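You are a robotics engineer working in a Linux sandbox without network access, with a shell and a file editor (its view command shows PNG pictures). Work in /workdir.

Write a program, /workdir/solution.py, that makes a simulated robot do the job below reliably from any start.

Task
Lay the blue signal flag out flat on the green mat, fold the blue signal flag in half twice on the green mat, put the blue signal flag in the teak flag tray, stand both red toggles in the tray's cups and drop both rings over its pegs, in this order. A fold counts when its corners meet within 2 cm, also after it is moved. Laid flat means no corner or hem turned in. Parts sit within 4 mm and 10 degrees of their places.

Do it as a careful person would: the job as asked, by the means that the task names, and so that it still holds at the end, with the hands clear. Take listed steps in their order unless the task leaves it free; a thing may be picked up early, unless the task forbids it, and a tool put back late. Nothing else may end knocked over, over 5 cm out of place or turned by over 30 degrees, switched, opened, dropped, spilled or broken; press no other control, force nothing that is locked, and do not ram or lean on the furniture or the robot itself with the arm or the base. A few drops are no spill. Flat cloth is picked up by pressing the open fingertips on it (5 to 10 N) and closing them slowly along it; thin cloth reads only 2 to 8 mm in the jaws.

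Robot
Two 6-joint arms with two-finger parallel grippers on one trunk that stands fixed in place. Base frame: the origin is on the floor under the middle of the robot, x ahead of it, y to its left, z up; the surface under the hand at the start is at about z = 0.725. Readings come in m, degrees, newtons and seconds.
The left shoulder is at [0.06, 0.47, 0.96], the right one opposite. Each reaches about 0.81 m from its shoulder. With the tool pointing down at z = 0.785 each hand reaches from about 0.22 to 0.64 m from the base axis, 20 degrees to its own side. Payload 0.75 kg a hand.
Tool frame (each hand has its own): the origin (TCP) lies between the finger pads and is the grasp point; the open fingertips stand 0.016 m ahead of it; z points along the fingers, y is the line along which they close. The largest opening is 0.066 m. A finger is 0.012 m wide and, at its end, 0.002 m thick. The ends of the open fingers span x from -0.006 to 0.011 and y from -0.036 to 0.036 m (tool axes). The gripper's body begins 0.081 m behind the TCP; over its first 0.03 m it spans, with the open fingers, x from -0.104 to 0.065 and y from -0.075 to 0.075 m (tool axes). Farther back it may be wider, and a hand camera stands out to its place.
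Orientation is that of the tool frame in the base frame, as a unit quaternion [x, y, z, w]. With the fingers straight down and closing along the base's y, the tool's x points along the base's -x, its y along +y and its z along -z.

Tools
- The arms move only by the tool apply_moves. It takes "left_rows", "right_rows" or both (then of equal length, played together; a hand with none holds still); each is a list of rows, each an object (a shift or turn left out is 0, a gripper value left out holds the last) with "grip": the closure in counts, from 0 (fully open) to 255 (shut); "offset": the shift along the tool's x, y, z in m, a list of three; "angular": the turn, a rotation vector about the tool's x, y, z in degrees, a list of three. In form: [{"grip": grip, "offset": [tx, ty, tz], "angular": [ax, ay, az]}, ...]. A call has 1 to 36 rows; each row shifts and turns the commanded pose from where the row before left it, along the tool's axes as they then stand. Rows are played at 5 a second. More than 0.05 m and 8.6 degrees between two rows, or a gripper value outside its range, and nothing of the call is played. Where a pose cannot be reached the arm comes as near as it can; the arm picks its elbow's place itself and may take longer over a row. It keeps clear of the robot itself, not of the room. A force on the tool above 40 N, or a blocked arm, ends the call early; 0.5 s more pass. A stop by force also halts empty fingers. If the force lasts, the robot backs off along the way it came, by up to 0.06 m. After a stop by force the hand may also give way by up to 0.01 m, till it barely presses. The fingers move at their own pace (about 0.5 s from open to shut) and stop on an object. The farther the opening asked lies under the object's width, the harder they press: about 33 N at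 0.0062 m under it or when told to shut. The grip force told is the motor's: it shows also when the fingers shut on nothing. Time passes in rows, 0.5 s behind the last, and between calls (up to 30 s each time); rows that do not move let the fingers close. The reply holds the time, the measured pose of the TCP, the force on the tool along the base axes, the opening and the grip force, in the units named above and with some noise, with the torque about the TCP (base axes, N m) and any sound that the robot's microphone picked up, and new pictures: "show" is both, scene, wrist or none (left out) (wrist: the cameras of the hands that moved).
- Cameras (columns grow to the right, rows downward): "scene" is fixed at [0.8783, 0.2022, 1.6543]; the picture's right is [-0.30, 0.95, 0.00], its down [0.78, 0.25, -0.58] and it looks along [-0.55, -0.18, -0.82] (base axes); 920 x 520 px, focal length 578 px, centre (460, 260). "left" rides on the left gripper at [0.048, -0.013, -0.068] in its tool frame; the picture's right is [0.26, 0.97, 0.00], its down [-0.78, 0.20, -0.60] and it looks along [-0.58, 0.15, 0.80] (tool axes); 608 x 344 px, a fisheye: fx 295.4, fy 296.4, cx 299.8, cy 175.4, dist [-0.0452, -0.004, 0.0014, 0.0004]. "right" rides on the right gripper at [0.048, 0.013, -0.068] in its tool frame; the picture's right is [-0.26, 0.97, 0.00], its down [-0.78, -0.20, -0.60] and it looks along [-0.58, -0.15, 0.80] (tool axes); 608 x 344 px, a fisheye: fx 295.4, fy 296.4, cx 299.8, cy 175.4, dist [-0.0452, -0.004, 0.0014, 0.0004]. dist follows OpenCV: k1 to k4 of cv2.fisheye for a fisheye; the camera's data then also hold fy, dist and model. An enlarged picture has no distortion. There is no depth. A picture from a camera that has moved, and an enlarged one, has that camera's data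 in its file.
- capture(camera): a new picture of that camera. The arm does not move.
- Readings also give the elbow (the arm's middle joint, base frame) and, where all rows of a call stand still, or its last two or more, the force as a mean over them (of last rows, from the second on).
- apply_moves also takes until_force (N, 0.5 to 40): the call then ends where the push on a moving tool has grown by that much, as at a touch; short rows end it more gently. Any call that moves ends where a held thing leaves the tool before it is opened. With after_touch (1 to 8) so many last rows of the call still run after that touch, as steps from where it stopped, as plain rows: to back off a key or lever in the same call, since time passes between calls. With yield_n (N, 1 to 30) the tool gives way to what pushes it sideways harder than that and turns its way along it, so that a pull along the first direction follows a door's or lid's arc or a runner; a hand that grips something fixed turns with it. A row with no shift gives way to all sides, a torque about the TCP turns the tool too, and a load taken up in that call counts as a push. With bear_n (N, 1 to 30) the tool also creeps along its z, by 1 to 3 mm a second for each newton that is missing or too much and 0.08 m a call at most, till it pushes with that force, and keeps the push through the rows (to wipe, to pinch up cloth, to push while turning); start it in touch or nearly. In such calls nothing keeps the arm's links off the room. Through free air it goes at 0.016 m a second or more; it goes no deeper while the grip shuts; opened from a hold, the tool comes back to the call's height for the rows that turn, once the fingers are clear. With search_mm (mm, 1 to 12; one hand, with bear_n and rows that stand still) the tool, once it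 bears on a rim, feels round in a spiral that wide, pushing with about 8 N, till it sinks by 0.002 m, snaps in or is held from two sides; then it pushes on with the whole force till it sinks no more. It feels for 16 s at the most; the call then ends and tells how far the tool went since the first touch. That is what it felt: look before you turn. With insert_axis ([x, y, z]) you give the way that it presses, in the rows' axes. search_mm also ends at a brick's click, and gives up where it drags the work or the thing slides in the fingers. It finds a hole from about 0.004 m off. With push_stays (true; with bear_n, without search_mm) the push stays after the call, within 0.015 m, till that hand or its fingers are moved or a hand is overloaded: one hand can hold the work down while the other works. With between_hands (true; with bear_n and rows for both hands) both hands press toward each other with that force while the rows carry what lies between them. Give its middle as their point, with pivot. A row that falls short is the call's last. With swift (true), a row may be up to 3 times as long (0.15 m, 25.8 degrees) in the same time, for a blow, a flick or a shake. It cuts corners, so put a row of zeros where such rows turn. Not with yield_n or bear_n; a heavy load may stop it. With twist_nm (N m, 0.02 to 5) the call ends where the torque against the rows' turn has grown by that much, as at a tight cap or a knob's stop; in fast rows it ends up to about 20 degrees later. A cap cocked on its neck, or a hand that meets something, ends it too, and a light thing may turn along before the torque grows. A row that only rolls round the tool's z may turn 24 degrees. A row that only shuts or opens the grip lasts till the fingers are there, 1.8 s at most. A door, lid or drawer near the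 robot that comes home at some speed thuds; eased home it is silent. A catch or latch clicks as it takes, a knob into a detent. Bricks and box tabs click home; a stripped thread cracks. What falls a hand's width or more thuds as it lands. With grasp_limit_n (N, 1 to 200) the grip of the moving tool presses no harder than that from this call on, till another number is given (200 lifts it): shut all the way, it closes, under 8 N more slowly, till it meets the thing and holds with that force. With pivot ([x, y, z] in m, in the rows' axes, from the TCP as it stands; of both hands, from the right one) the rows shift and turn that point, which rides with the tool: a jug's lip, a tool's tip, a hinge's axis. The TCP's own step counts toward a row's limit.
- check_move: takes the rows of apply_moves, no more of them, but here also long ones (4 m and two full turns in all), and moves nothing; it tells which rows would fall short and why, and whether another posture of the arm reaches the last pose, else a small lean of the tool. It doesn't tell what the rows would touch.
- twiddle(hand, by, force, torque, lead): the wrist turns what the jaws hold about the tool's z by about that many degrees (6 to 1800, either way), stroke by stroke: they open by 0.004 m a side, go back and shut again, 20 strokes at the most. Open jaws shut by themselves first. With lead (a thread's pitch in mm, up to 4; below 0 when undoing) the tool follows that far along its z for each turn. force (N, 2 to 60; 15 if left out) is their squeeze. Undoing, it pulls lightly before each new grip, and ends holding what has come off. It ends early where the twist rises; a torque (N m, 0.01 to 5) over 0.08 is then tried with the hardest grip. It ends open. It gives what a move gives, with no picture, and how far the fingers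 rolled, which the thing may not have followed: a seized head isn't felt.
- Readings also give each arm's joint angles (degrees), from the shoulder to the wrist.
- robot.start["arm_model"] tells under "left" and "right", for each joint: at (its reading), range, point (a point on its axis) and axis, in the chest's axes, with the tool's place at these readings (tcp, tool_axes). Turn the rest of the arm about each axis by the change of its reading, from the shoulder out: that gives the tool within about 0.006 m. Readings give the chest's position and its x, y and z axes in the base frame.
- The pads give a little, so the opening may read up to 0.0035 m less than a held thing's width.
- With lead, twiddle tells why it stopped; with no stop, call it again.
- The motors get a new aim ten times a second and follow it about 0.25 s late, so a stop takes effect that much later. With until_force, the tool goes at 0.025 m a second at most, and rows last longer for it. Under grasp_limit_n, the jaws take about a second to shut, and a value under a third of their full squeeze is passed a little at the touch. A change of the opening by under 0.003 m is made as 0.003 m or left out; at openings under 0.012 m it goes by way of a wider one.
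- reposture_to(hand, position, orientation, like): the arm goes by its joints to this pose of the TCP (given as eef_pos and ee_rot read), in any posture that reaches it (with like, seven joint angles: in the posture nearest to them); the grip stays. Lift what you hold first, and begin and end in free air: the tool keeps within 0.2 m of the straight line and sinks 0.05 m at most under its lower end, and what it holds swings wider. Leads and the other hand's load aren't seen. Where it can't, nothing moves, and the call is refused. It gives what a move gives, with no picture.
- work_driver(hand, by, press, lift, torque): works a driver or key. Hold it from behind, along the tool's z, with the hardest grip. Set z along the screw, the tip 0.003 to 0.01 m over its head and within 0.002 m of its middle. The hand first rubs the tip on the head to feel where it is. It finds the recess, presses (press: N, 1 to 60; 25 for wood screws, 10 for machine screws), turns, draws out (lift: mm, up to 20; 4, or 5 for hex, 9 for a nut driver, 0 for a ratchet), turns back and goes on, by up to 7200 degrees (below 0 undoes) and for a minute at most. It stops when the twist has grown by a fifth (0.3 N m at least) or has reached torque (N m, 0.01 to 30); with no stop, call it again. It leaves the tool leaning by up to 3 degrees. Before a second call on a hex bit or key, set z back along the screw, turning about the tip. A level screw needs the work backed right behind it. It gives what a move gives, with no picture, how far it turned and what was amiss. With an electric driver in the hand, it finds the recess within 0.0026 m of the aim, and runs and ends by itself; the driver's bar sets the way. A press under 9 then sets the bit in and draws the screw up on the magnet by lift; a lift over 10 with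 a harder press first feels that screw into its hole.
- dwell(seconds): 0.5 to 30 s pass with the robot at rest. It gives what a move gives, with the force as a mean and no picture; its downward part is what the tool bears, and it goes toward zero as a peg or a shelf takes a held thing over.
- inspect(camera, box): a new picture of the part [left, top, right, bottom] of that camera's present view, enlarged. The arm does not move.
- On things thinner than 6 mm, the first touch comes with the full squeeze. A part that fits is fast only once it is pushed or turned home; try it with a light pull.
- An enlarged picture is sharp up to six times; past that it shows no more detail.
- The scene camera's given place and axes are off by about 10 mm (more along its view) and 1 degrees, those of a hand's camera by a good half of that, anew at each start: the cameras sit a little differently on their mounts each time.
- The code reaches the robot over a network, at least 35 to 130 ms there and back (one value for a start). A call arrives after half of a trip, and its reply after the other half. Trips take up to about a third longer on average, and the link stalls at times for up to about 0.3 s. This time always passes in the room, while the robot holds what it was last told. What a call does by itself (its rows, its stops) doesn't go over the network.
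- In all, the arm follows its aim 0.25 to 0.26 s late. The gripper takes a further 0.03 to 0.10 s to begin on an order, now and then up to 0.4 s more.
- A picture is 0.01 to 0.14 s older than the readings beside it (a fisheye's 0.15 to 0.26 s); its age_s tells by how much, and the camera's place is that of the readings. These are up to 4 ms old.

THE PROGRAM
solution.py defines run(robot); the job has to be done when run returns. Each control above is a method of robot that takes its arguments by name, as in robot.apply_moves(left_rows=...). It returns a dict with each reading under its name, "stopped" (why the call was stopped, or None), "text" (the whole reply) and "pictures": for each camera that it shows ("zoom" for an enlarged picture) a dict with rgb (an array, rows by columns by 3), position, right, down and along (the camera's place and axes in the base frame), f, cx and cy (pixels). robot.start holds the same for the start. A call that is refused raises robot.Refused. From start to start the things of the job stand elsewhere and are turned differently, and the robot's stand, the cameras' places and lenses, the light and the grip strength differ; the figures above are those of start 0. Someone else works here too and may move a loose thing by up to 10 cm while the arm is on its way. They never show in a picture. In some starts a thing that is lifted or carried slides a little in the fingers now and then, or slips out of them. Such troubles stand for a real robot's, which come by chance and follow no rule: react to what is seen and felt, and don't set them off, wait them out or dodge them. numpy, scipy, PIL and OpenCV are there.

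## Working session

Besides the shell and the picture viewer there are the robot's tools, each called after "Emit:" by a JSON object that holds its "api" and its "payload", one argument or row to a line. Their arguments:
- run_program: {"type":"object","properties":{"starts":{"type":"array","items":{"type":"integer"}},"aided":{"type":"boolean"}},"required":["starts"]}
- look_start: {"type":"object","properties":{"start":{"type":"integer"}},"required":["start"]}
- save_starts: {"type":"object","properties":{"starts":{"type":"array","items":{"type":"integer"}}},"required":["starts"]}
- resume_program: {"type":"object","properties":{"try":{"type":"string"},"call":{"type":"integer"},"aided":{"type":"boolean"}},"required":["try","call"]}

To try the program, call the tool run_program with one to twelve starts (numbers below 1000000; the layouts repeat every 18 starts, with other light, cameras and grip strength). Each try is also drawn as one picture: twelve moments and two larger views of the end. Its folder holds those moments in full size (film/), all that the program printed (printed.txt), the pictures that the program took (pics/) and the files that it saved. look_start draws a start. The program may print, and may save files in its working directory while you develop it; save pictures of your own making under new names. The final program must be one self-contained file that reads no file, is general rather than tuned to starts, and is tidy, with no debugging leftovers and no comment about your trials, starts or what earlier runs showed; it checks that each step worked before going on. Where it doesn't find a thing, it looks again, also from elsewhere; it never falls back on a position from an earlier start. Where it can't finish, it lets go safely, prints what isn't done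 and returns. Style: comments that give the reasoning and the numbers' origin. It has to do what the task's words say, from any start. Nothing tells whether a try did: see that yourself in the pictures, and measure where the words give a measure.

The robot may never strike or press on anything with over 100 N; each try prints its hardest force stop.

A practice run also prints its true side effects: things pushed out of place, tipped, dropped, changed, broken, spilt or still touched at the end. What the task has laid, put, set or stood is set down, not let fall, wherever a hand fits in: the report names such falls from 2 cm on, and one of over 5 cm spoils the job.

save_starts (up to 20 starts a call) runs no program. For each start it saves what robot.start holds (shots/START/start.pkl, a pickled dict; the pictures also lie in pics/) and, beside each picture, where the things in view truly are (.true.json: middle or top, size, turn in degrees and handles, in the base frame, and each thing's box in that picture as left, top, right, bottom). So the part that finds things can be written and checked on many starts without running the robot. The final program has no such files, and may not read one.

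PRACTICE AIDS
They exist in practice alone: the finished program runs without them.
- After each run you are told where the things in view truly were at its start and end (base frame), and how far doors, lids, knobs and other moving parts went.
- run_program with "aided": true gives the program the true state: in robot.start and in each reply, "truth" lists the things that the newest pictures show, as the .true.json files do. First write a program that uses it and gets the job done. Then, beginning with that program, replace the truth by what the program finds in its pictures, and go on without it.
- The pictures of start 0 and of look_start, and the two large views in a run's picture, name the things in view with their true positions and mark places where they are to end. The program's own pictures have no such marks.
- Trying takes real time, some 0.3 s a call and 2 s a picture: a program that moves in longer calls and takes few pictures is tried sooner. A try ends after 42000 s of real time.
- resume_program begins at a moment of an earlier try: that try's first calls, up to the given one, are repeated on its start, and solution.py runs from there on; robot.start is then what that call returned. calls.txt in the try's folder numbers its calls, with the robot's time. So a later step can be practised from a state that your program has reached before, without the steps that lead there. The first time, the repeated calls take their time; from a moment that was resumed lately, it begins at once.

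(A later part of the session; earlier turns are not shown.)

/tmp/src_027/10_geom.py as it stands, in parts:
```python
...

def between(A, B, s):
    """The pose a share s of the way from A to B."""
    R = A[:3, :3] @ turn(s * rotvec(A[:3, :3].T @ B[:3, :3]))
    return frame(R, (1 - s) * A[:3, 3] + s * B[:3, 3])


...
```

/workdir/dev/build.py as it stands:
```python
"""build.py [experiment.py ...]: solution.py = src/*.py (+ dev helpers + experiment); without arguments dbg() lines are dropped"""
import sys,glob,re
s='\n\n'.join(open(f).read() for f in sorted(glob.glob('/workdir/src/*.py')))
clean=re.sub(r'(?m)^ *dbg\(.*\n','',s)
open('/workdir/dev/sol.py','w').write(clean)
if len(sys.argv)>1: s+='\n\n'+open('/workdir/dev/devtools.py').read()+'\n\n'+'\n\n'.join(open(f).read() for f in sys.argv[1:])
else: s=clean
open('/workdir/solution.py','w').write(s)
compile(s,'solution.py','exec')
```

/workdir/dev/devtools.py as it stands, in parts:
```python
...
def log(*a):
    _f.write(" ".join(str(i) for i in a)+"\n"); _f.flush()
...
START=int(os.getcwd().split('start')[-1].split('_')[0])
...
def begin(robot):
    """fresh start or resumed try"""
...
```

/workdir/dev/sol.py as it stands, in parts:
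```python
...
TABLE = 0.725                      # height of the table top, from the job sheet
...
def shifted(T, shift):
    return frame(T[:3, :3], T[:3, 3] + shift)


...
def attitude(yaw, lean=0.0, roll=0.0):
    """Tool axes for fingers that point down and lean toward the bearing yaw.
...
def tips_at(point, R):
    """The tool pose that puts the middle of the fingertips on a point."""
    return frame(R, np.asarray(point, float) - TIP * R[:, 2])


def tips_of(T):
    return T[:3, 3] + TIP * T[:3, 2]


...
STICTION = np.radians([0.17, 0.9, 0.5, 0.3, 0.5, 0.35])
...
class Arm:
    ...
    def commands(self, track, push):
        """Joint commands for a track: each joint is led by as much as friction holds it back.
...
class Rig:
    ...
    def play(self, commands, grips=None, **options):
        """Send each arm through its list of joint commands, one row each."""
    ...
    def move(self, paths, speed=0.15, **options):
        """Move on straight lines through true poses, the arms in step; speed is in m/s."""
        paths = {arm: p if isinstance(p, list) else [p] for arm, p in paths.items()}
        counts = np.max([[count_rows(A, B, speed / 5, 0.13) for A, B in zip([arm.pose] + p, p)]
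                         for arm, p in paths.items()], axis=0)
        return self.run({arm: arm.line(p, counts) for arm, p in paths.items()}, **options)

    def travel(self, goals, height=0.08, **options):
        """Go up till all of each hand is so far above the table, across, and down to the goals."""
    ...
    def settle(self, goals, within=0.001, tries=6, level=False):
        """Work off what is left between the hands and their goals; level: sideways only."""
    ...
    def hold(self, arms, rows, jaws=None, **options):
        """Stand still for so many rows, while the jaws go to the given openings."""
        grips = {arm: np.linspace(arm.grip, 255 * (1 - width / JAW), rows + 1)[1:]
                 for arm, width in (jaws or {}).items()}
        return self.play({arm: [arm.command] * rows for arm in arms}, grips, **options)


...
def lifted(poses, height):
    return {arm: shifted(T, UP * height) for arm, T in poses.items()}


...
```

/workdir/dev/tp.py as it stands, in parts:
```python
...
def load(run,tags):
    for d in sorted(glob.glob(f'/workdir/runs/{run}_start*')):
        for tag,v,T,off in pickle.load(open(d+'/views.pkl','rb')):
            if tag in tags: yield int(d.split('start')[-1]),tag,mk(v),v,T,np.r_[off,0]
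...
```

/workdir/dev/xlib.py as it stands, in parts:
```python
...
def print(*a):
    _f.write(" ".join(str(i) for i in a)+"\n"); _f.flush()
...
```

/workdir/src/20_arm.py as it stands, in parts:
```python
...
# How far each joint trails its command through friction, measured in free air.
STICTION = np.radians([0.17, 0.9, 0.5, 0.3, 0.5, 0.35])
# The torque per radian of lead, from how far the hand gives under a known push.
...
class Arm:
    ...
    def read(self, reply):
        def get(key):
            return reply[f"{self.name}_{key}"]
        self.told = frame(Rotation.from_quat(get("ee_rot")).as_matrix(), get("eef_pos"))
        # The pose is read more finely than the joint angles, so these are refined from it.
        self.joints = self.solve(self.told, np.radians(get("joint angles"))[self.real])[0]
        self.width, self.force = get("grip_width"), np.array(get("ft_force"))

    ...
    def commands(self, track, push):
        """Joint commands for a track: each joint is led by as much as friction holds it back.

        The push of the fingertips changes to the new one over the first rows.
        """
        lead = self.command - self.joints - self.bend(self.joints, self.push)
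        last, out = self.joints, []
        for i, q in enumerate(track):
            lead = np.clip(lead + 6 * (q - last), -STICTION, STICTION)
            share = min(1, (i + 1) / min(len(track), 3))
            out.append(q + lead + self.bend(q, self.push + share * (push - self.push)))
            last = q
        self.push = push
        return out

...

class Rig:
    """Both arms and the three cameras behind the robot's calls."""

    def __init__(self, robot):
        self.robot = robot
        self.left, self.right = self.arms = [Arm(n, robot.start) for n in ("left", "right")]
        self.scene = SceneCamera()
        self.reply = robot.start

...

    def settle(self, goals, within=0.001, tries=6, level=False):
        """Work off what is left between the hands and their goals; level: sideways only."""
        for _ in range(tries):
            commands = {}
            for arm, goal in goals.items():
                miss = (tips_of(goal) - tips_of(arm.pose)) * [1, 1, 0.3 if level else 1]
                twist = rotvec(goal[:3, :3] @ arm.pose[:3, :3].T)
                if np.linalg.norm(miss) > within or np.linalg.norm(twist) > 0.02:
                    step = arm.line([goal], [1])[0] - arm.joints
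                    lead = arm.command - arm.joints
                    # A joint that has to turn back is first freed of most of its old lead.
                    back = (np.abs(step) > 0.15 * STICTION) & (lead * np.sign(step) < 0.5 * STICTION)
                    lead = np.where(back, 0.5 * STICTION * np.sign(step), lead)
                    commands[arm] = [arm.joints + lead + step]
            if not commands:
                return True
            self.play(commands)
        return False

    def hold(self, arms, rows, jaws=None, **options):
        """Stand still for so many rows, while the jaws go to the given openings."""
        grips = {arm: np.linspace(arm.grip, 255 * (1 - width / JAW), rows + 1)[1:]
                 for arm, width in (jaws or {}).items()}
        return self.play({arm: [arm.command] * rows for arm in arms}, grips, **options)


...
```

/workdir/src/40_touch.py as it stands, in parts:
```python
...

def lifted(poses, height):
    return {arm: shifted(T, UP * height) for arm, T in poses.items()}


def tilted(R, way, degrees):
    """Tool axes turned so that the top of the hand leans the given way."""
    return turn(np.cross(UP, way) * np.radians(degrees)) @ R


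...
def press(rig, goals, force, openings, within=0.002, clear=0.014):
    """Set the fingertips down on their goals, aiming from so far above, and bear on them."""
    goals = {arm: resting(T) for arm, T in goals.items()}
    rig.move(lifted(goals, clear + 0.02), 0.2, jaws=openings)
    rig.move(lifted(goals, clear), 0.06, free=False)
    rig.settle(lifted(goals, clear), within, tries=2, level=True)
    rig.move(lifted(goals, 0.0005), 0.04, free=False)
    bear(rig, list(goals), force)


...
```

View /workdir/dev/m.png

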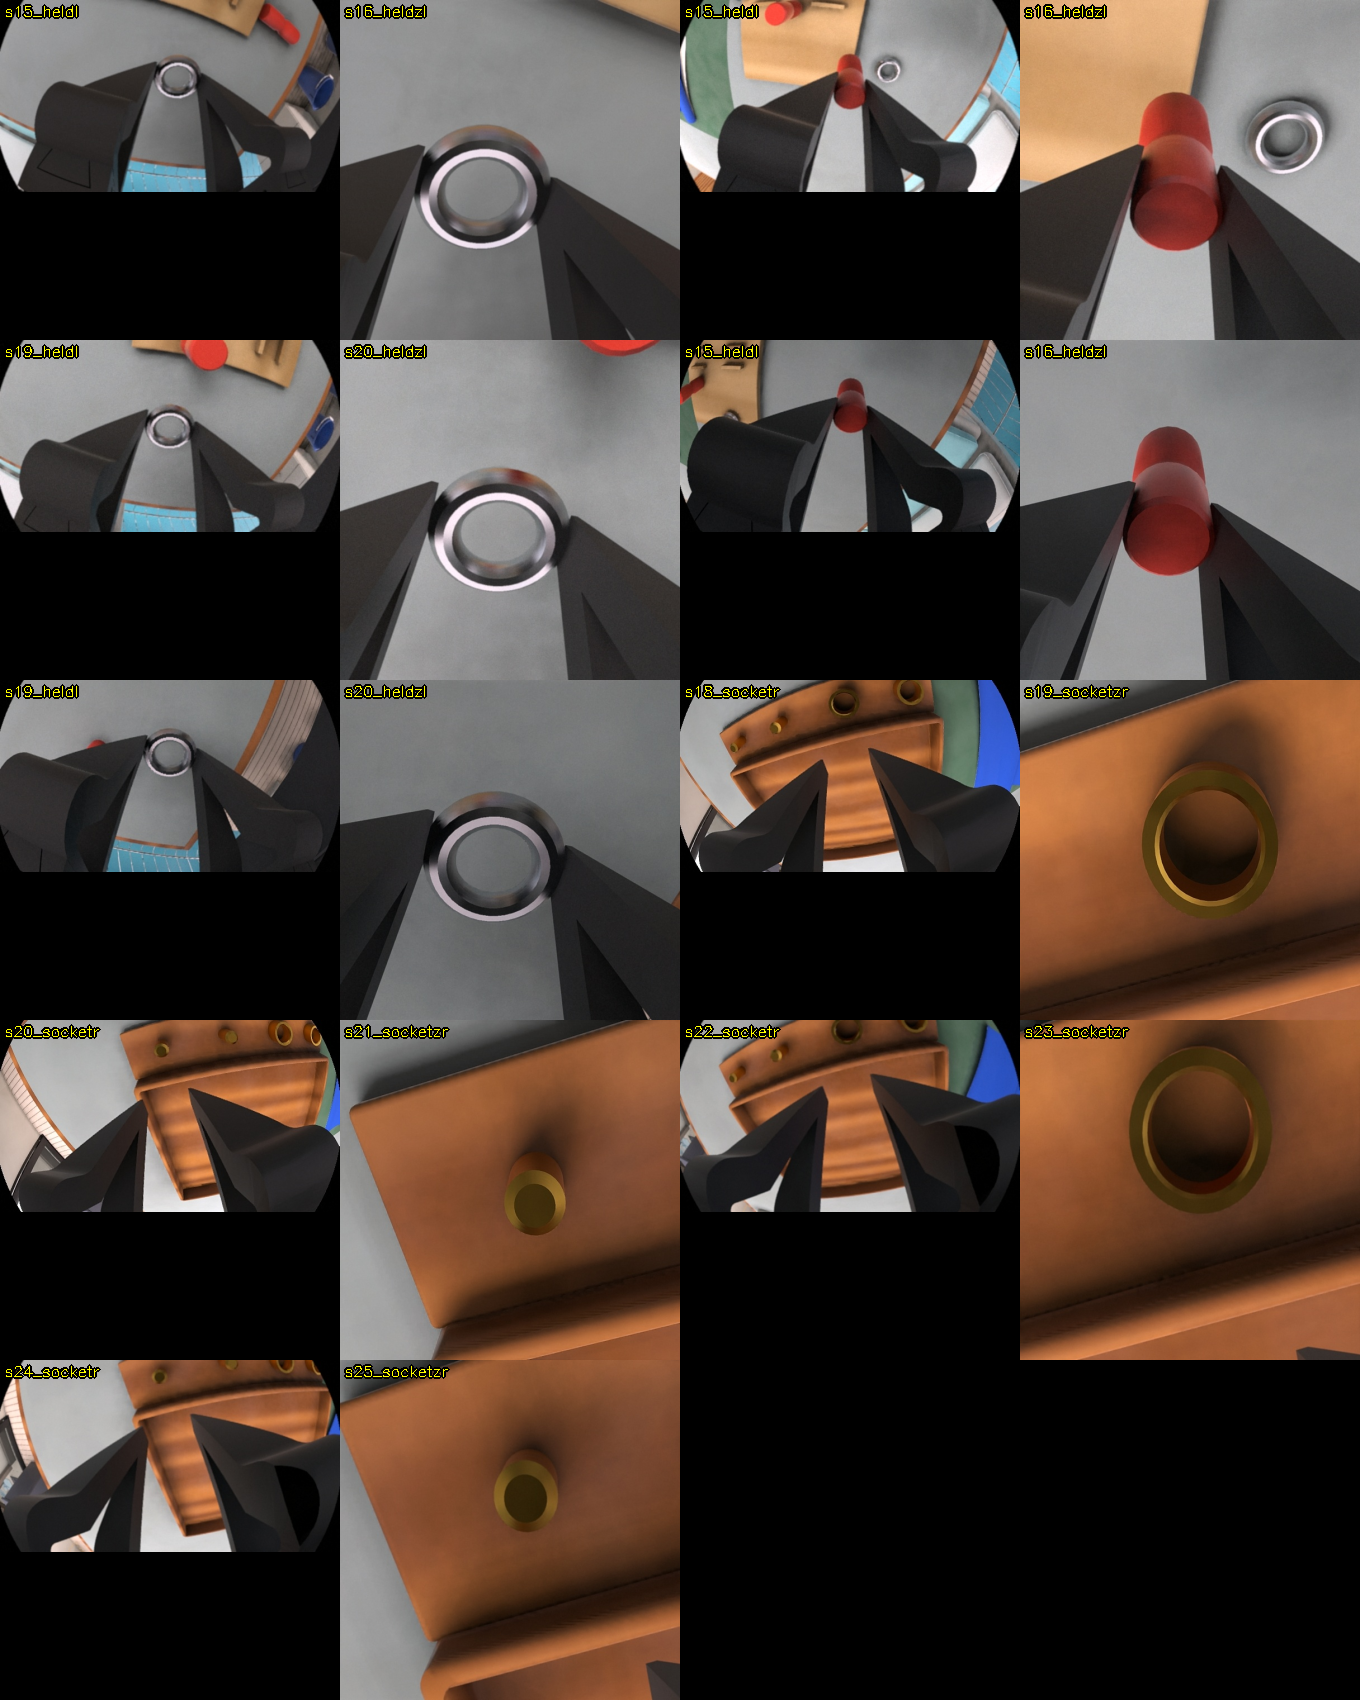

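```bash
cd /workdir; cat > dev/p2.py <<'E'
REC=[]
@guarded
def run(robot):
    rig,mat=begin(robot); L,R=rig.arms; play=rig.play
    def spy(commands,grips=None,**o):
        before={a:(a.command.copy(),a.joints.copy()) for a in commands}
        r=play(commands,grips,**o)
        for a in commands: REC.append((a.name,r['t'],*before[a],np.array(commands[a]),a.joints.copy(),a.force.copy()))
        return r
    rig.play=spy
    rng=np.random.default_rng(START)
    spots=[((0.27,0.44,0),(0.31,0.0,40)),((0.42,0.3,-20),(0.28,-0.3,0)),((0.31,0.0,-40),(0.28,-0.5,15)),((0.28,0.4,-10),(0.35,-0.25,-10)),((0.35,0.25,-60),(0.27,-0.42,0)),((0.3,0.5,20),(0.3,-0.2,10))]
    def err(G): return ' '.join(str(((tips_of(a.pose)-tips_of(G[a]))*1000).round(1)) for a in G)
    for k,sp in enumerate(spots):
        mode=(k+START)%2
        G={a:tips_at([x+rng.normal()*0.005,y,TABLE+0.075],attitude(yaw)) for a,(x,y,yaw) in zip(rig.arms,sp)}
        rig.travel(lifted(G,0.04),0.13,rest=2); log(k,'mode',mode,'travel',err(lifted(G,0.04)))
        G={a:shifted(T,rng.normal(size=3)*[0.003,0.003,0]) for a,T in G.items()}; H=lifted(G,0.012)
        rig.move(H,0.08,free=bool(mode)); log('   move  ',err(H))
        for i in range(3):
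            rig.settle(H,0.0007,1,True); log('   settle',err(H))
        if mode:
            for a in rig.arms: a.command=a.joints+np.clip(a.command-a.joints,-STICTION,STICTION)
        rig.move(G,0.04,free=False); log('   DOWN',mode,err(G))
        rig.hold(rig.arms,3); log('   hold  ',err(G))
    pickle.dump(REC,open('rec.pkl','wb'))
E
python3 dev/build.py dev/p2.py && python3 dev/lint.py
```

```text
(no output)
```

Emit:
{"api": "run_program", "payload": {
  "starts": [216,218,221,223],
  "aided": true
}}

```text
start 216: the program ran to its end; ended at 52 s after 42 calls; force stops 0; side effects: none; picture: runs/041_start216/film.png
truly, at the start (base frame, m): blue signal flag middle [0.416, 0.02, 0.732], its own corners [[0.277, 0.141, 0.725], [0.268, -0.113, 0.736], [0.568, -0.105, 0.725], [0.572, 0.09, 0.727]], 63% lying open; green mat top [0.415, 0.005, 0.725], turned -90.0 degrees; teak flag tray inside top [0.408, -0.359, 0.731], turned -66.0 degrees; teak flag tray middle [0.385, -0.369, 0.741], turned -66.0 degrees; flag toggle middle [0.268, 0.445, 0.747], turned 27.0 degrees; halyard ring middle [0.282, 0.4, 0.735], turned -65.0 degrees; flag toggle middle [0.329, 0.341, 0.756], turned -42.0 degrees; halyard ring middle [0.374, 0.336, 0.737], turned -177.0 degrees; toggle board middle [0.314, 0.325, 0.733], turned -98.0 degrees
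truly, at the end (base frame, m): blue signal flag middle [0.416, 0.02, 0.732], its own corners [[0.277, 0.141, 0.725], [0.268, -0.113, 0.736], [0.568, -0.105, 0.725], [0.572, 0.09, 0.727]], 63% lying open; green mat top [0.415, 0.005, 0.725], turned -90.0 degrees; teak flag tray inside top [0.408, -0.359, 0.731], turned -66.0 degrees; teak flag tray middle [0.385, -0.369, 0.741], turned -66.0 degrees; flag toggle middle [0.268, 0.445, 0.747], turned 27.0 degrees; halyard ring middle [0.282, 0.4, 0.735], turned -65.0 degrees; flag toggle middle [0.329, 0.341, 0.756], turned -42.0 degrees; halyard ring middle [0.374, 0.336, 0.737], turned -177.0 degrees; toggle board middle [0.314, 0.325, 0.733], turned -98.0 degrees

start 218: the program ran to its end; ended at 52 s after 41 calls; force stops 0; side effects: none; picture: runs/041_start218/film.png
truly, at the start (base frame, m): blue signal flag middle [0.416, 0.07, 0.732], its own corners [[0.277, 0.191, 0.725], [0.268, -0.063, 0.736], [0.568, -0.055, 0.725], [0.572, 0.14, 0.727]], 63% lying open; green mat top [0.415, 0.055, 0.725], turned -90.0 degrees; teak flag tray inside top [0.47, -0.278, 0.731], turned -106.0 degrees; teak flag tray middle [0.446, -0.271, 0.741], turned -106.0 degrees; flag toggle middle [0.272, 0.475, 0.747], turned -56.0 degrees; halyard ring middle [0.261, 0.421, 0.728], turned -168.0 degrees; flag toggle middle [0.381, 0.326, 0.756], turned -105.0 degrees; halyard ring middle [0.289, 0.363, 0.737], turned -153.0 degrees; toggle board middle [0.35, 0.385, 0.733], turned -90.0 degrees
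truly, at the end (base frame, m): blue signal flag middle [0.416, 0.07, 0.732], its own corners [[0.277, 0.191, 0.725], [0.268, -0.063, 0.736], [0.568, -0.055, 0.725], [0.572, 0.14, 0.727]], 63% lying open; green mat top [0.415, 0.055, 0.725], turned -90.0 degrees; teak flag tray inside top [0.47, -0.278, 0.731], turned -106.0 degrees; teak flag tray middle [0.446, -0.271, 0.741], turned -106.0 degrees; flag toggle middle [0.272, 0.475, 0.747], turned -56.0 degrees; halyard ring middle [0.261, 0.421, 0.728], turned -168.0 degrees; flag toggle middle [0.381, 0.326, 0.756], turned -105.0 degrees; halyard ring middle [0.289, 0.363, 0.737], turned -153.0 degrees; toggle board middle [0.35, 0.385, 0.733], turned -90.0 degrees

start 221: the program ran to its end; ended at 55 s after 42 calls; force stops 0; side effects: none; picture: runs/041_start221/film.png
truly, at the start (base frame, m): blue signal flag middle [0.416, -0.03, 0.732], its own corners [[0.277, 0.091, 0.725], [0.268, -0.163, 0.736], [0.568, -0.155, 0.725], [0.572, 0.04, 0.727]], 63% lying open; green mat top [0.415, -0.045, 0.725], turned -90.0 degrees; teak flag tray inside top [0.41, -0.312, 0.731], turned -85.0 degrees; teak flag tray middle [0.385, -0.314, 0.741], turned -85.0 degrees; flag toggle middle [0.276, 0.396, 0.747], turned 141.0 degrees; halyard ring middle [0.334, 0.378, 0.728], turned -102.0 degrees; flag toggle middle [0.368, 0.281, 0.756], turned 175.0 degrees; halyard ring middle [0.416, 0.356, 0.734], turned -18.0 degrees; toggle board middle [0.35, 0.285, 0.733], turned -90.0 degrees
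truly, at the end (base frame, m): blue signal flag middle [0.416, -0.03, 0.732], its own corners [[0.277, 0.091, 0.725], [0.268, -0.163, 0.736], [0.568, -0.155, 0.725], [0.572, 0.04, 0.727]], 63% lying open; green mat top [0.415, -0.045, 0.725], turned -90.0 degrees; teak flag tray inside top [0.41, -0.312, 0.731], turned -85.0 degrees; teak flag tray middle [0.385, -0.314, 0.741], turned -85.0 degrees; flag toggle middle [0.276, 0.396, 0.747], turned 141.0 degrees; halyard ring middle [0.334, 0.378, 0.728], turned -102.0 degrees; flag toggle middle [0.368, 0.281, 0.756], turned 175.0 degrees; halyard ring middle [0.416, 0.356, 0.734], turned -18.0 degrees; toggle board middle [0.35, 0.285, 0.733], turned -90.0 degrees

start 223: the program ran to its end; ended at 53 s after 42 calls; force stops 0; side effects: none; picture: runs/041_start223/film.png
truly, at the start (base frame, m): blue signal flag middle [0.416, 0.07, 0.733], its own corners [[0.277, 0.192, 0.725], [0.267, -0.061, 0.735], [0.565, -0.05, 0.743], [0.572, 0.14, 0.727]], 62% lying open; green mat top [0.415, 0.055, 0.725], turned -90.0 degrees; teak flag tray inside top [0.468, -0.207, 0.731], turned -70.0 degrees; teak flag tray middle [0.445, -0.216, 0.741], turned -70.0 degrees; flag toggle middle [0.323, 0.516, 0.747], turned -12.0 degrees; halyard ring middle [0.268, 0.481, 0.728], turned -68.0 degrees; flag toggle middle [0.355, 0.326, 0.756], turned 142.0 degrees; halyard ring middle [0.403, 0.383, 0.737], turned -159.0 degrees; toggle board middle [0.352, 0.358, 0.733], turned -88.0 degrees
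truly, at the end (base frame, m): blue signal flag middle [0.416, 0.07, 0.733], its own corners [[0.277, 0.192, 0.725], [0.267, -0.061, 0.735], [0.565, -0.05, 0.743], [0.572, 0.14, 0.727]], 62% lying open; green mat top [0.415, 0.055, 0.725], turned -90.0 degrees; teak flag tray inside top [0.468, -0.207, 0.731], turned -70.0 degrees; teak flag tray middle [0.445, -0.216, 0.741], turned -70.0 degrees; flag toggle middle [0.323, 0.516, 0.747], turned -12.0 degrees; halyard ring middle [0.268, 0.481, 0.728], turned -68.0 degrees; flag toggle middle [0.355, 0.326, 0.756], turned 142.0 degrees; halyard ring middle [0.403, 0.383, 0.737], turned -159.0 degrees; toggle board middle [0.352, 0.358, 0.733], turned -88.0 degrees
```

```bash
cd /workdir; cat runs/041_start216/log.txt | head -44; grep -h DOWN runs/041_start2{18,21,23}/log.txt
```

```text
0 mode 0 travel [-0.8 -2.8 -4.5] [-2.3 -1.  -1.2]
   move   [-2.5 -0.5  0.9] [-2.1 -4.  -6.1]
   settle [ 0.7  1.2 -0.9] [-1.8 -1.7 -6.1]
   settle [-5.  -2.3 -1.6] [-0.  -0.1 -4.1]
   settle [-3.   0.6 -1. ] [ 0.3 -2.9 -2.9]
   DOWN 0 [-2.2 -0.4  0.8] [-1.5 -2.4 -7. ]
   hold   [-2.6 -0.5  0.5] [-1.7 -2.7 -8. ]
1 mode 1 travel [-2.   3.4 -3.4] [-1.  -1.3 -3.3]
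   move   [-1.1 -1.6 -1.3] [-3.  -4.5 -5.3]
   settle [-3.4  2.2 -3.6] [-2.1 -0.9 -3.2]
   settle [1.6 1.1 0.3] [1.  0.7 1. ]
   settle [-0.3  1.5 -1.6] [0.8 0.4 0.6]
   DOWN 1 [-1.9  0.1 -3.4] [-1.8 -0.  -0.8]
   hold   [-2.2  0.2 -3.8] [-2.3 -0.2 -1.5]
2 mode 0 travel [-2.1  8.1 -7.9] [-0.8  2.1 -0.5]
   move   [ 0.6 -4.4 -2. ] [-0.4 -0.   0.1]
   settle [ 0.3 -0.2 -4.9] [-0.6  0.  -1. ]
   settle [ 0.5  2.  -4.5] [-0.8  0.  -1.2]
   settle [ 0.7  0.2 -2.1] [-2.6 -0.2 -0.8]
   DOWN 0 [ 1.8 -3.6 -3.1] [-0.4 -0.4 -0.1]
   hold   [ 1.4 -3.8 -3.9] [-1.  -0.3 -0.6]
3 mode 1 travel [ 2.7 -6.3 -7.8] [ 3.1 -3.3 -3. ]
   move   [-6.  -1.1 -7.8] [-3.7 -5.9 -1.6]
   settle [-3.   1.3 -2.8] [-1.7 -0.4 -1.8]
   settle [-0.  -0.5  0.4] [ 0.4  1.5 -1.4]
   settle [ 0.3 -0.9  0.8] [-0.7  0.1 -1.5]
   DOWN 1 [ 0.  -0.1  1.5] [-0.6 -0.5 -1.2]
   hold   [-0.2 -0.2  0.5] [-0.8 -0.6 -1.6]
4 mode 0 travel [-0.6 -1.3 -1.4] [-0.8 -0.1 -2.7]
   move   [-4.5  5.8 -2.9] [-5.8 -0.9 -6.3]
   settle [-4.3  5.4 -4.6] [-4.6 -0.5 -6. ]
   settle [-2.7  2.3 -1.6] [0.5 0.5 0.5]
   settle [-0.7  1.3 -1.2] [1.9 0.2 1.3]
   DOWN 0 [-6.4  5.7 -2.7] [-5.5  0.8 -4.5]
   hold   [-6.6  5.8 -3.1] [-6.  1. -5.]
5 mode 1 travel [-7.3  3.3 -1.7] [-3.6 -4.1 -9.8]
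   move   [2.1 0.1 3.4] [-2.6 -1.8 -2.1]
   settle [ 1.3 -0.2 -0.2] [-1.3 -0.8 -2.4]
   settle [-1.8  0.7 -0.6] [ 0.7  0.5 -0.8]
   settle [-2.1  0.3 -0.8] [1.9 1.4 0.9]
   DOWN 1 [-1.2 -0.2 -0.7] [ 0.6 -0.4  1.1]
   hold   [-1.6 -0.3 -1. ] [ 0.3 -0.6  0.7]
   DOWN 0 [-4.2 -0.  -6.2] [-3.6 -5.1 -7.2]
   DOWN 1 [-1.5 -0.2  0.1] [-0.8  0.1 -0.8]
   DOWN 0 [ 1.8 -2.7 -2.2] [-3.3  1.9 -1.8]
   DOWN 1 [ 0.6 -0.7  0.4] [ 0.  -0.  -1.5]
   DOWN 0 [-3.7  3.8 -2.7] [-4.3 -0.  -5.8]
   DOWN 1 [ 0.2  0.8 -1.1] [-0.4  0.1 -1.9]
   DOWN 1 [-0.1 -1.1  2. ] [ 0.3  1.7 -2.3]
   DOWN 0 [-2.1  1.3 -2.6] [-6.  -2.9 -4.7]
   DOWN 1 [ 1.2 -2.6  2.4] [-1.9 -0.6 -0.1]
   DOWN 0 [-3.7  2.  -5.7] [-3.  -4.2 -2.2]
   DOWN 1 [0.5 0.2 1.3] [-0.4 -0.3 -1.9]
   DOWN 0 [ 0.5 -0.6  2.6] [-3.5 -5.7 -1.8]
   DOWN 1 [ 0.4 -0.2 -1.3] [-0.5 -0.5  0.9]
   DOWN 0 [-0.2  2.7 -4.2] [-6.  -3.  -7.2]
   DOWN 1 [-1.4  2.1 -1. ] [-0.1  0.2  0.5]
   DOWN 0 [-5.2 -0.  -5.6] [-5.6 -5.5 -3. ]
   DOWN 1 [ 0.6  1.3 -0.6] [-0.  -1.3  0.3]
   DOWN 0 [ 1.  -2.  -0.3] [-1.4 -5.5 -3.1]
```

```bash
cd /workdir; cat > /tmp/a.py <<'E'
import pickle,numpy as np
np.set_printoptions(suppress=True,linewidth=220,precision=2)
R=pickle.load(open('/workdir/runs/041_start216/rec.pkl','rb'))
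for name in('left',):
    L=np.zeros(6)
    for n,t,c0,q0,C,q1,F in R:
        if n!=name: continue
        dc=np.degrees(C[-1]-c0); dq=np.degrees(q1-q0); L+=dc-dq
        print(f'{t:5.1f} n{len(C):2d}',' | '.join(f'{a:7.2f}{b:7.2f}{l:6.2f}' for a,b,l in zip(dc[:5],dq,L)))
E
python3 /tmp/a.py
```

```text
  2.8 n11  -43.15 -43.07 -0.08 |  -22.71 -22.81  0.10 |   65.22  65.13  0.09 |    1.85   2.77 -0.92 |  -41.58 -42.24  0.66
  3.8 n 2   -0.83  -1.12  0.20 |    6.16   5.21  1.05 |    0.99   0.89  0.20 |   -0.92  -0.45 -1.39 |   -6.40  -5.44 -0.31
  4.6 n 1    0.28   0.00  0.48 |    0.15   0.42  0.77 |    0.11   0.07  0.23 |   -0.77  -0.88 -1.29 |   -0.97  -1.22 -0.05
  5.3 n 1    0.28   0.39  0.37 |   -1.50   0.02 -0.75 |    0.03   0.20  0.06 |    1.22   1.19 -1.25 |    1.72   0.94  0.72
  6.1 n 1   -0.48  -0.23  0.12 |   -0.30  -0.03 -1.01 |   -0.89  -0.17 -0.66 |   -1.08  -0.99 -1.34 |   -0.68  -0.06  0.09
  7.1 n 2    0.26   0.20  0.18 |    4.28   2.30  0.96 |    1.42   0.47  0.29 |    0.63   0.10 -0.81 |   -3.36  -2.89 -0.37
  8.3 n 3    0.00   0.01  0.16 |    0.00   0.01  0.96 |    0.00   0.09  0.19 |    0.00   0.00 -0.81 |    0.00  -0.10 -0.28
 11.3 n12   18.19  17.67  0.69 |   20.83  21.48  0.31 |  -41.48 -41.53  0.24 |   -0.00   0.05 -0.87 |   20.65  20.54 -0.16
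 12.2 n 2   -0.64  -0.11  0.16 |    3.26   3.17  0.40 |    1.43   0.92  0.76 |   -0.00  -0.04 -0.83 |   -5.94  -5.71 -0.39
 13.2 n 1   -0.19  -0.39  0.35 |    0.09   0.32  0.17 |   -0.75   0.00  0.01 |   -0.21   0.06 -1.10 |    1.52   0.74  0.39
 14.0 n 1    0.26  -0.02  0.63 |   -1.35   0.03 -1.22 |   -0.48  -1.02  0.55 |   -0.27  -0.31 -1.06 |    0.03   0.58 -0.16
 14.8 n 1    0.22   0.11  0.73 |   -0.26  -0.03 -1.45 |    0.98   0.54  0.99 |    0.04  -0.13 -0.89 |   -0.55  -0.48 -0.23
 15.8 n 2    0.10   0.10  0.74 |    3.01   1.63 -0.08 |    0.72   0.58  1.13 |    0.77   0.42 -0.54 |   -2.14  -2.06 -0.31
 17.0 n 3    0.00   0.00  0.73 |    0.00   0.01 -0.08 |    0.00   0.09  1.04 |    0.00   0.00 -0.54 |    0.00  -0.10 -0.21
 20.2 n13   37.46  37.42  0.77 |   18.48  18.10  0.29 |  -42.23 -40.94 -0.25 |   -0.58  -0.67 -0.45 |   23.75  23.93 -0.39
 21.2 n 2   -0.56  -0.03  0.25 |    0.80   1.23 -0.14 |    3.57   2.16  1.16 |    0.60   0.38 -0.23 |   -5.93  -5.73 -0.60
 22.0 n 1   -0.19  -0.20  0.26 |   -1.35   0.01 -1.51 |    0.41   0.58  0.99 |    0.06   0.06 -0.23 |    0.80   0.14  0.06
 22.8 n 1    0.01  -0.19  0.47 |   -0.45  -0.03 -1.92 |   -1.15  -0.01 -0.15 |   -0.00   0.15 -0.38 |    0.65   0.54  0.17
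 23.5 n 1    0.43   0.21  0.69 |   -0.42   0.01 -2.35 |   -0.15  -0.52  0.22 |   -0.51  -0.34 -0.55 |    0.11   0.33 -0.04
 24.5 n 2    0.02   0.06  0.65 |    3.23   0.91 -0.02 |    1.44   0.96  0.70 |    0.45   0.08 -0.18 |   -3.13  -3.16 -0.01
 25.7 n 3    0.00   0.05  0.60 |    0.00   0.07 -0.09 |    0.00   0.04  0.66 |    0.00   0.00 -0.18 |    0.00  -0.11  0.10
 29.1 n14  -44.65 -44.84  0.79 |  -51.57 -50.35 -1.31 |   72.43  72.72  0.38 |   -0.01   2.72 -2.90 |  -20.86 -22.19  1.42
 30.0 n 2    1.24   1.29  0.74 |    4.84   4.81 -1.28 |    2.26   2.50  0.14 |   -2.31  -2.02 -3.19 |   -4.46  -4.78  1.75
 30.8 n 1   -0.65  -0.31  0.40 |   -3.12  -1.26 -3.14 |   -0.99  -0.01 -0.84 |   -0.59  -0.84 -2.93 |    1.07   0.34  2.48
 31.6 n 1   -0.08  -0.10  0.42 |   -0.51  -0.44 -3.21 |   -0.23  -0.42 -0.64 |    0.45   0.51 -2.99 |   -0.01   0.31  2.16
 33.4 n 2    0.31   0.12  0.61 |    4.32   2.23 -1.12 |    1.62   0.72  0.25 |   -0.45  -0.47 -2.98 |   -3.87  -2.99  1.28
 34.5 n 3    0.00   0.02  0.60 |    0.00   0.18 -1.31 |    0.00   0.09  0.16 |    0.00   0.01 -2.98 |    0.00  -0.27  1.55
 37.5 n12   18.88  19.04  0.44 |   14.18  14.60 -1.73 |  -31.57 -31.70  0.29 |    0.28  -0.07 -2.64 |   17.39  17.25  1.70
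 38.5 n 2   -1.06  -1.03  0.41 |    2.56   2.54 -1.71 |    3.56   3.34  0.50 |    0.29   0.11 -2.46 |   -5.29  -4.95  1.36
 39.3 n 1    0.31  -0.03  0.76 |    0.02   0.21 -1.91 |   -0.78   0.10 -0.38 |    0.00   0.14 -2.59 |   -0.35  -0.44  1.44
 40.1 n 1    0.35   0.38  0.73 |   -1.37   0.06 -3.33 |   -0.88  -0.88 -0.38 |   -0.45  -0.31 -2.73 |    1.10   0.85  1.69
 40.8 n 1   -0.58  -0.08  0.24 |   -0.26  -0.04 -3.55 |    0.00  -0.02 -0.36 |    0.30   0.06 -2.49 |   -0.76  -0.52  1.45
 41.8 n 2    0.25  -0.03  0.52 |    3.21   1.13 -1.47 |    2.15   1.70  0.10 |    0.15   0.00 -2.34 |   -2.08  -2.24  1.62
 43.0 n 3    0.00   0.01  0.52 |    0.00   0.03 -1.49 |    0.00   0.07  0.03 |    0.00   0.00 -2.35 |    0.00  -0.09  1.71
 46.8 n16  -44.00 -44.62  1.14 |  -24.99 -25.16 -1.32 |   24.52  24.17  0.38 |    0.04   0.14 -2.44 |    0.47   0.71  1.47
 47.8 n 2    1.91   1.64  1.41 |    5.17   5.26 -1.41 |    0.95   0.31  1.02 |    0.00  -0.03 -2.41 |   -7.26  -6.27  0.49
 48.6 n 1   -0.33  -0.06  1.15 |    0.31   0.30 -1.40 |    0.64   0.71  0.95 |    0.04   0.16 -2.53 |   -0.98  -1.47  0.98
 49.5 n 1   -0.01  -0.03  1.17 |    0.02  -0.05 -1.34 |   -0.07   0.18  0.70 |   -0.50  -0.49 -2.54 |    0.74   0.46  1.26
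 50.2 n 1    0.02  -0.01  1.20 |    0.06  -0.02 -1.26 |   -0.68   0.09 -0.07 |    0.37   0.19 -2.36 |    0.03  -0.08  1.36
 51.2 n 2    0.23   0.11  1.33 |    2.50   2.30 -1.07 |    1.28   0.79  0.42 |    0.18   0.05 -2.23 |   -3.81  -3.55  1.10
 52.4 n 3    0.00   0.01  1.31 |    0.00   0.00 -1.07 |    0.00   0.10  0.32 |    0.00   0.00 -2.23 |    0.00  -0.10  1.20
```

```bash
cd /workdir; cp -r src /tmp/src_before_reckon; python3 - <<'E'
s=open('src/20_arm.py').read()
s=s.replace("np.radians([0.17, 0.9, 0.5, 0.3, 0.5, 0.35])","np.radians([0.2, 1.0, 0.5, 0.25, 0.42, 0.35])")
a=s.index("        lead = self.command - self.joints\n        lately"); b=s.index("class Rig:")
s=s[:a]+'''        first = max(len(track) - 4, 0)
        asked, went = track[-1] - track[first], self.joints - track[first]
        moving = (np.abs(asked) > 1.5 * STICTION) | (first == 0) & (went * np.sign(asked) > 0.002)
        lead = np.clip(self.command - self.joints, -STICTION, STICTION)
        # A joint that was asked to turn and did not has some of its stiction still before it.
        lead = np.where(asked * lead > 0.002 * STICTION, 0.75 * lead, lead)
        self.command = self.joints + np.where(moving, np.sign(asked) * STICTION, lead)


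'''+s[b:]
a=s.index("    def settle("); b=s.index("    def hold(")
s=s[:a]+'''    def home_in(self, goals, heights, within=0.001, tries=3):
        """Come down over the goals by these heights, and sink on slowly until the aim is true.

        Joints that keep turning one way are not held up by their stiction.
        """
        for height in heights:
            self.move(lifted(goals, height), 0.08)
        for _ in range(tries):
            misses = {arm: tips_of(arm.pose) - tips_of(T) for arm, T in goals.items()}
            goals = {arm: goals[arm] for arm, miss in misses.items() if np.linalg.norm(miss[:2]) > within}
            if not goals:
                return
            height -= 0.0005
            self.move(lifted(goals, height))

'''+s[b:]
open('src/20_arm.py','w').write(s)
s=open('src/40_touch.py').read()
a=s.index("def lifted"); b=s.index("def tilted"); f=s[a:b]; s=s[:a]+s[b:]
s=s.replace('''    rig.move(lifted(goals, clear), 0.06, free=False)
    rig.settle(lifted(goals, clear), within, tries=2, level=True)
''','''    rig.home_in(goals, (clear + 0.007, clear), within, tries=2)
''')
open('src/40_touch.py','w').write(s)
s=open('src/10_geom.py').read(); s=s.replace("def between(",f+"def between("); open('src/10_geom.py','w').write(s)
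s=open('dev/p2.py').read()
a=s.index("        rig.move(H,0.08"); b=s.index("    pickle.dump")
s=s[:a]+'''        for h in ((0.02,0.01,0.004) if mode else (0.016,0.005)): rig.move(lifted(G,h),0.08); log('   move',mode,h,err(lifted(G,h)))
        n=len(REC); rig.home_in(G,[0.0035],0.0008); log('   home',len(REC)-n-2,err(lifted(G,0.003)))
        G=lifted(G,-0.008); rig.move(G,0.04,free=False); log('   DOWN',mode,err(G))
'''+s[b:]
open('dev/p2.py','w').write(s)
E
python3 dev/build.py dev/p2.py && python3 dev/lint.py
```

```text
(no output)
```

Emit:
{"api": "run_program", "payload": {
  "starts": [216,218,221],
  "aided": true
}}

```text
start 216: the program ran to its end; ended at 53 s after 44 calls; force stops 0; side effects: none; picture: runs/042_start216/film.png
truly, at the start (base frame, m): blue signal flag middle [0.416, 0.02, 0.732], its own corners [[0.277, 0.141, 0.725], [0.268, -0.113, 0.736], [0.568, -0.105, 0.725], [0.572, 0.09, 0.727]], 63% lying open; green mat top [0.415, 0.005, 0.725], turned -90.0 degrees; teak flag tray inside top [0.408, -0.359, 0.731], turned -66.0 degrees; teak flag tray middle [0.385, -0.369, 0.741], turned -66.0 degrees; flag toggle middle [0.268, 0.445, 0.747], turned 27.0 degrees; halyard ring middle [0.282, 0.4, 0.735], turned -65.0 degrees; flag toggle middle [0.329, 0.341, 0.756], turned -42.0 degrees; halyard ring middle [0.374, 0.336, 0.737], turned -177.0 degrees; toggle board middle [0.314, 0.325, 0.733], turned -98.0 degrees
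truly, at the end (base frame, m): blue signal flag middle [0.416, 0.02, 0.732], its own corners [[0.277, 0.141, 0.725], [0.268, -0.113, 0.736], [0.568, -0.105, 0.725], [0.572, 0.09, 0.727]], 63% lying open; green mat top [0.415, 0.005, 0.725], turned -90.0 degrees; teak flag tray inside top [0.408, -0.359, 0.731], turned -66.0 degrees; teak flag tray middle [0.385, -0.369, 0.741], turned -66.0 degrees; flag toggle middle [0.268, 0.445, 0.747], turned 27.0 degrees; halyard ring middle [0.282, 0.4, 0.735], turned -65.0 degrees; flag toggle middle [0.329, 0.341, 0.756], turned -42.0 degrees; halyard ring middle [0.374, 0.336, 0.737], turned -177.0 degrees; toggle board middle [0.314, 0.325, 0.733], turned -98.0 degrees

start 218: the program ran to its end; ended at 54 s after 46 calls; force stops 0; side effects: none; picture: runs/042_start218/film.png
truly, at the start (base frame, m): blue signal flag middle [0.416, 0.07, 0.732], its own corners [[0.277, 0.191, 0.725], [0.268, -0.063, 0.736], [0.568, -0.055, 0.725], [0.572, 0.14, 0.727]], 63% lying open; green mat top [0.415, 0.055, 0.725], turned -90.0 degrees; teak flag tray inside top [0.47, -0.278, 0.731], turned -106.0 degrees; teak flag tray middle [0.446, -0.271, 0.741], turned -106.0 degrees; flag toggle middle [0.272, 0.475, 0.747], turned -56.0 degrees; halyard ring middle [0.261, 0.421, 0.728], turned -168.0 degrees; flag toggle middle [0.381, 0.326, 0.756], turned -105.0 degrees; halyard ring middle [0.289, 0.363, 0.737], turned -153.0 degrees; toggle board middle [0.35, 0.385, 0.733], turned -90.0 degrees
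truly, at the end (base frame, m): blue signal flag middle [0.416, 0.07, 0.732], its own corners [[0.277, 0.191, 0.725], [0.268, -0.063, 0.736], [0.568, -0.055, 0.725], [0.572, 0.14, 0.727]], 63% lying open; green mat top [0.415, 0.055, 0.725], turned -90.0 degrees; teak flag tray inside top [0.47, -0.278, 0.731], turned -106.0 degrees; teak flag tray middle [0.446, -0.271, 0.741], turned -106.0 degrees; flag toggle middle [0.272, 0.475, 0.747], turned -56.0 degrees; halyard ring middle [0.261, 0.421, 0.728], turned -168.0 degrees; flag toggle middle [0.381, 0.326, 0.756], turned -105.0 degrees; halyard ring middle [0.289, 0.363, 0.737], turned -153.0 degrees; toggle board middle [0.35, 0.385, 0.733], turned -90.0 degrees

start 221: the program ran to its end; ended at 60 s after 50 calls; force stops 0; side effects: none; picture: runs/042_start221/film.png
truly, at the start (base frame, m): blue signal flag middle [0.416, -0.03, 0.732], its own corners [[0.277, 0.091, 0.725], [0.268, -0.163, 0.736], [0.568, -0.155, 0.725], [0.572, 0.04, 0.727]], 63% lying open; green mat top [0.415, -0.045, 0.725], turned -90.0 degrees; teak flag tray inside top [0.41, -0.312, 0.731], turned -85.0 degrees; teak flag tray middle [0.385, -0.314, 0.741], turned -85.0 degrees; flag toggle middle [0.276, 0.396, 0.747], turned 141.0 degrees; halyard ring middle [0.334, 0.378, 0.728], turned -102.0 degrees; flag toggle middle [0.368, 0.281, 0.756], turned 175.0 degrees; halyard ring middle [0.416, 0.356, 0.734], turned -18.0 degrees; toggle board middle [0.35, 0.285, 0.733], turned -90.0 degrees
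truly, at the end (base frame, m): blue signal flag middle [0.416, -0.03, 0.732], its own corners [[0.277, 0.091, 0.725], [0.268, -0.163, 0.736], [0.568, -0.155, 0.725], [0.572, 0.04, 0.727]], 63% lying open; green mat top [0.415, -0.045, 0.725], turned -90.0 degrees; teak flag tray inside top [0.41, -0.312, 0.731], turned -85.0 degrees; teak flag tray middle [0.385, -0.314, 0.741], turned -85.0 degrees; flag toggle middle [0.276, 0.396, 0.747], turned 141.0 degrees; halyard ring middle [0.334, 0.378, 0.728], turned -102.0 degrees; flag toggle middle [0.368, 0.281, 0.756], turned 175.0 degrees; halyard ring middle [0.416, 0.356, 0.734], turned -18.0 degrees; toggle board middle [0.35, 0.285, 0.733], turned -90.0 degrees
```

```bash
cd /workdir; cat > /tmp/a.py <<'E'
import re,glob,numpy as np,collections,sys
D=collections.defaultdict(list)
for f in glob.glob(f'/workdir/runs/{sys.argv[1]}_*/log.txt'):
    for l in open(f):
        key=l.split('[')[0].split()
        key='travel' if 'travel' in key else 'home' if key[0]=='home' else ' '.join(key)
        if key=='home': D['n'].append([int(l.split()[1])]*3)
        for m in re.findall(r'\[([^\]]*)\]',l): D[key].append([float(x) for x in m.split()])
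for k,v in D.items():
    v=np.array(v); r=np.hypot(v[:,0],v[:,1]); print(f'{k:14s} n{len(v)} lateral rms {np.sqrt((r**2).mean()):.1f} max {r.max():.1f} mean',v.mean(0).round(1),'z sd',v[:,2].std().round(1))
E
python3 /tmp/a.py 042; head -14 runs/042_start218/log.txt
```

```text
travel         n36 lateral rms 3.6 max 7.3 mean [-0.9 -0.  -2.5] z sd 3.3
move 1 0.02    n18 lateral rms 4.1 max 7.0 mean [-2.3 -1.2 -3.7] z sd 3.0
move 1 0.01    n18 lateral rms 1.1 max 2.5 mean [ 0.2 -0.   0.2] z sd 1.2
move 1 0.004   n18 lateral rms 1.0 max 1.7 mean [-0.2 -0.1 -0.5] z sd 0.8
n              n18 lateral rms 5.2 max 8.5 mean [3.1 3.1 3.1] z sd 1.9
home           n36 lateral rms 1.5 max 3.6 mean [ 0.2  0.  -0.4] z sd 1.1
DOWN 1         n18 lateral rms 1.4 max 2.5 mean [-0.1  0.   0.4] z sd 1.5
move 0 0.016   n18 lateral rms 4.5 max 8.2 mean [-2.7 -0.5 -3.7] z sd 3.3
move 0 0.005   n18 lateral rms 1.3 max 2.9 mean [ 0.3 -0.1  0.1] z sd 1.7
DOWN 0         n18 lateral rms 1.7 max 3.4 mean [-0.3  0.   0.8] z sd 2.3
0 mode 0 travel [-0.6 -1.8 -0.4] [-1.1 -1.8 -4.7]
   move 0 0.016 [-5.2  1.4 -7.5] [-4.5 -5.2 -5.4]
   move 0 0.005 [-0.6 -0.5 -0.3] [2.6 1.2 2.1]
   home 6 [-2.6 -0.  -2. ] [ 1.7 -1.4 -3.8]
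   DOWN 0 [1.3 0.1 0.2] [-2.5  1.5  1.2]
1 mode 1 travel [-0.5  3.3 -2.2] [-3.8  1.2  1.2]
   move 1 0.02 [ 0.3  1.3 -1.8] [-3.3 -2.5 -9.4]
   move 1 0.01 [-0.  -0.2 -0.2] [0.3 0.6 1.6]
   move 1 0.004 [-0.3  0.3 -0.1] [-0.9 -0.2 -1.4]
   home 0 [-0.5  0.2 -0.1] [0.6 0.2 0.5]
   DOWN 1 [-1.1  0.2  0. ] [-1.3  0.  -1.7]
2 mode 0 travel [ 1.4  6.2 -8.5] [-1.5  3.4 -2.1]
   move 0 0.016 [ 1.2 -0.8 -1.7] [0.6 1.2 0.4]
   move 0 0.005 [ 0.6 -0.7  1. ] [ 0.1 -1.4 -0.9]
```

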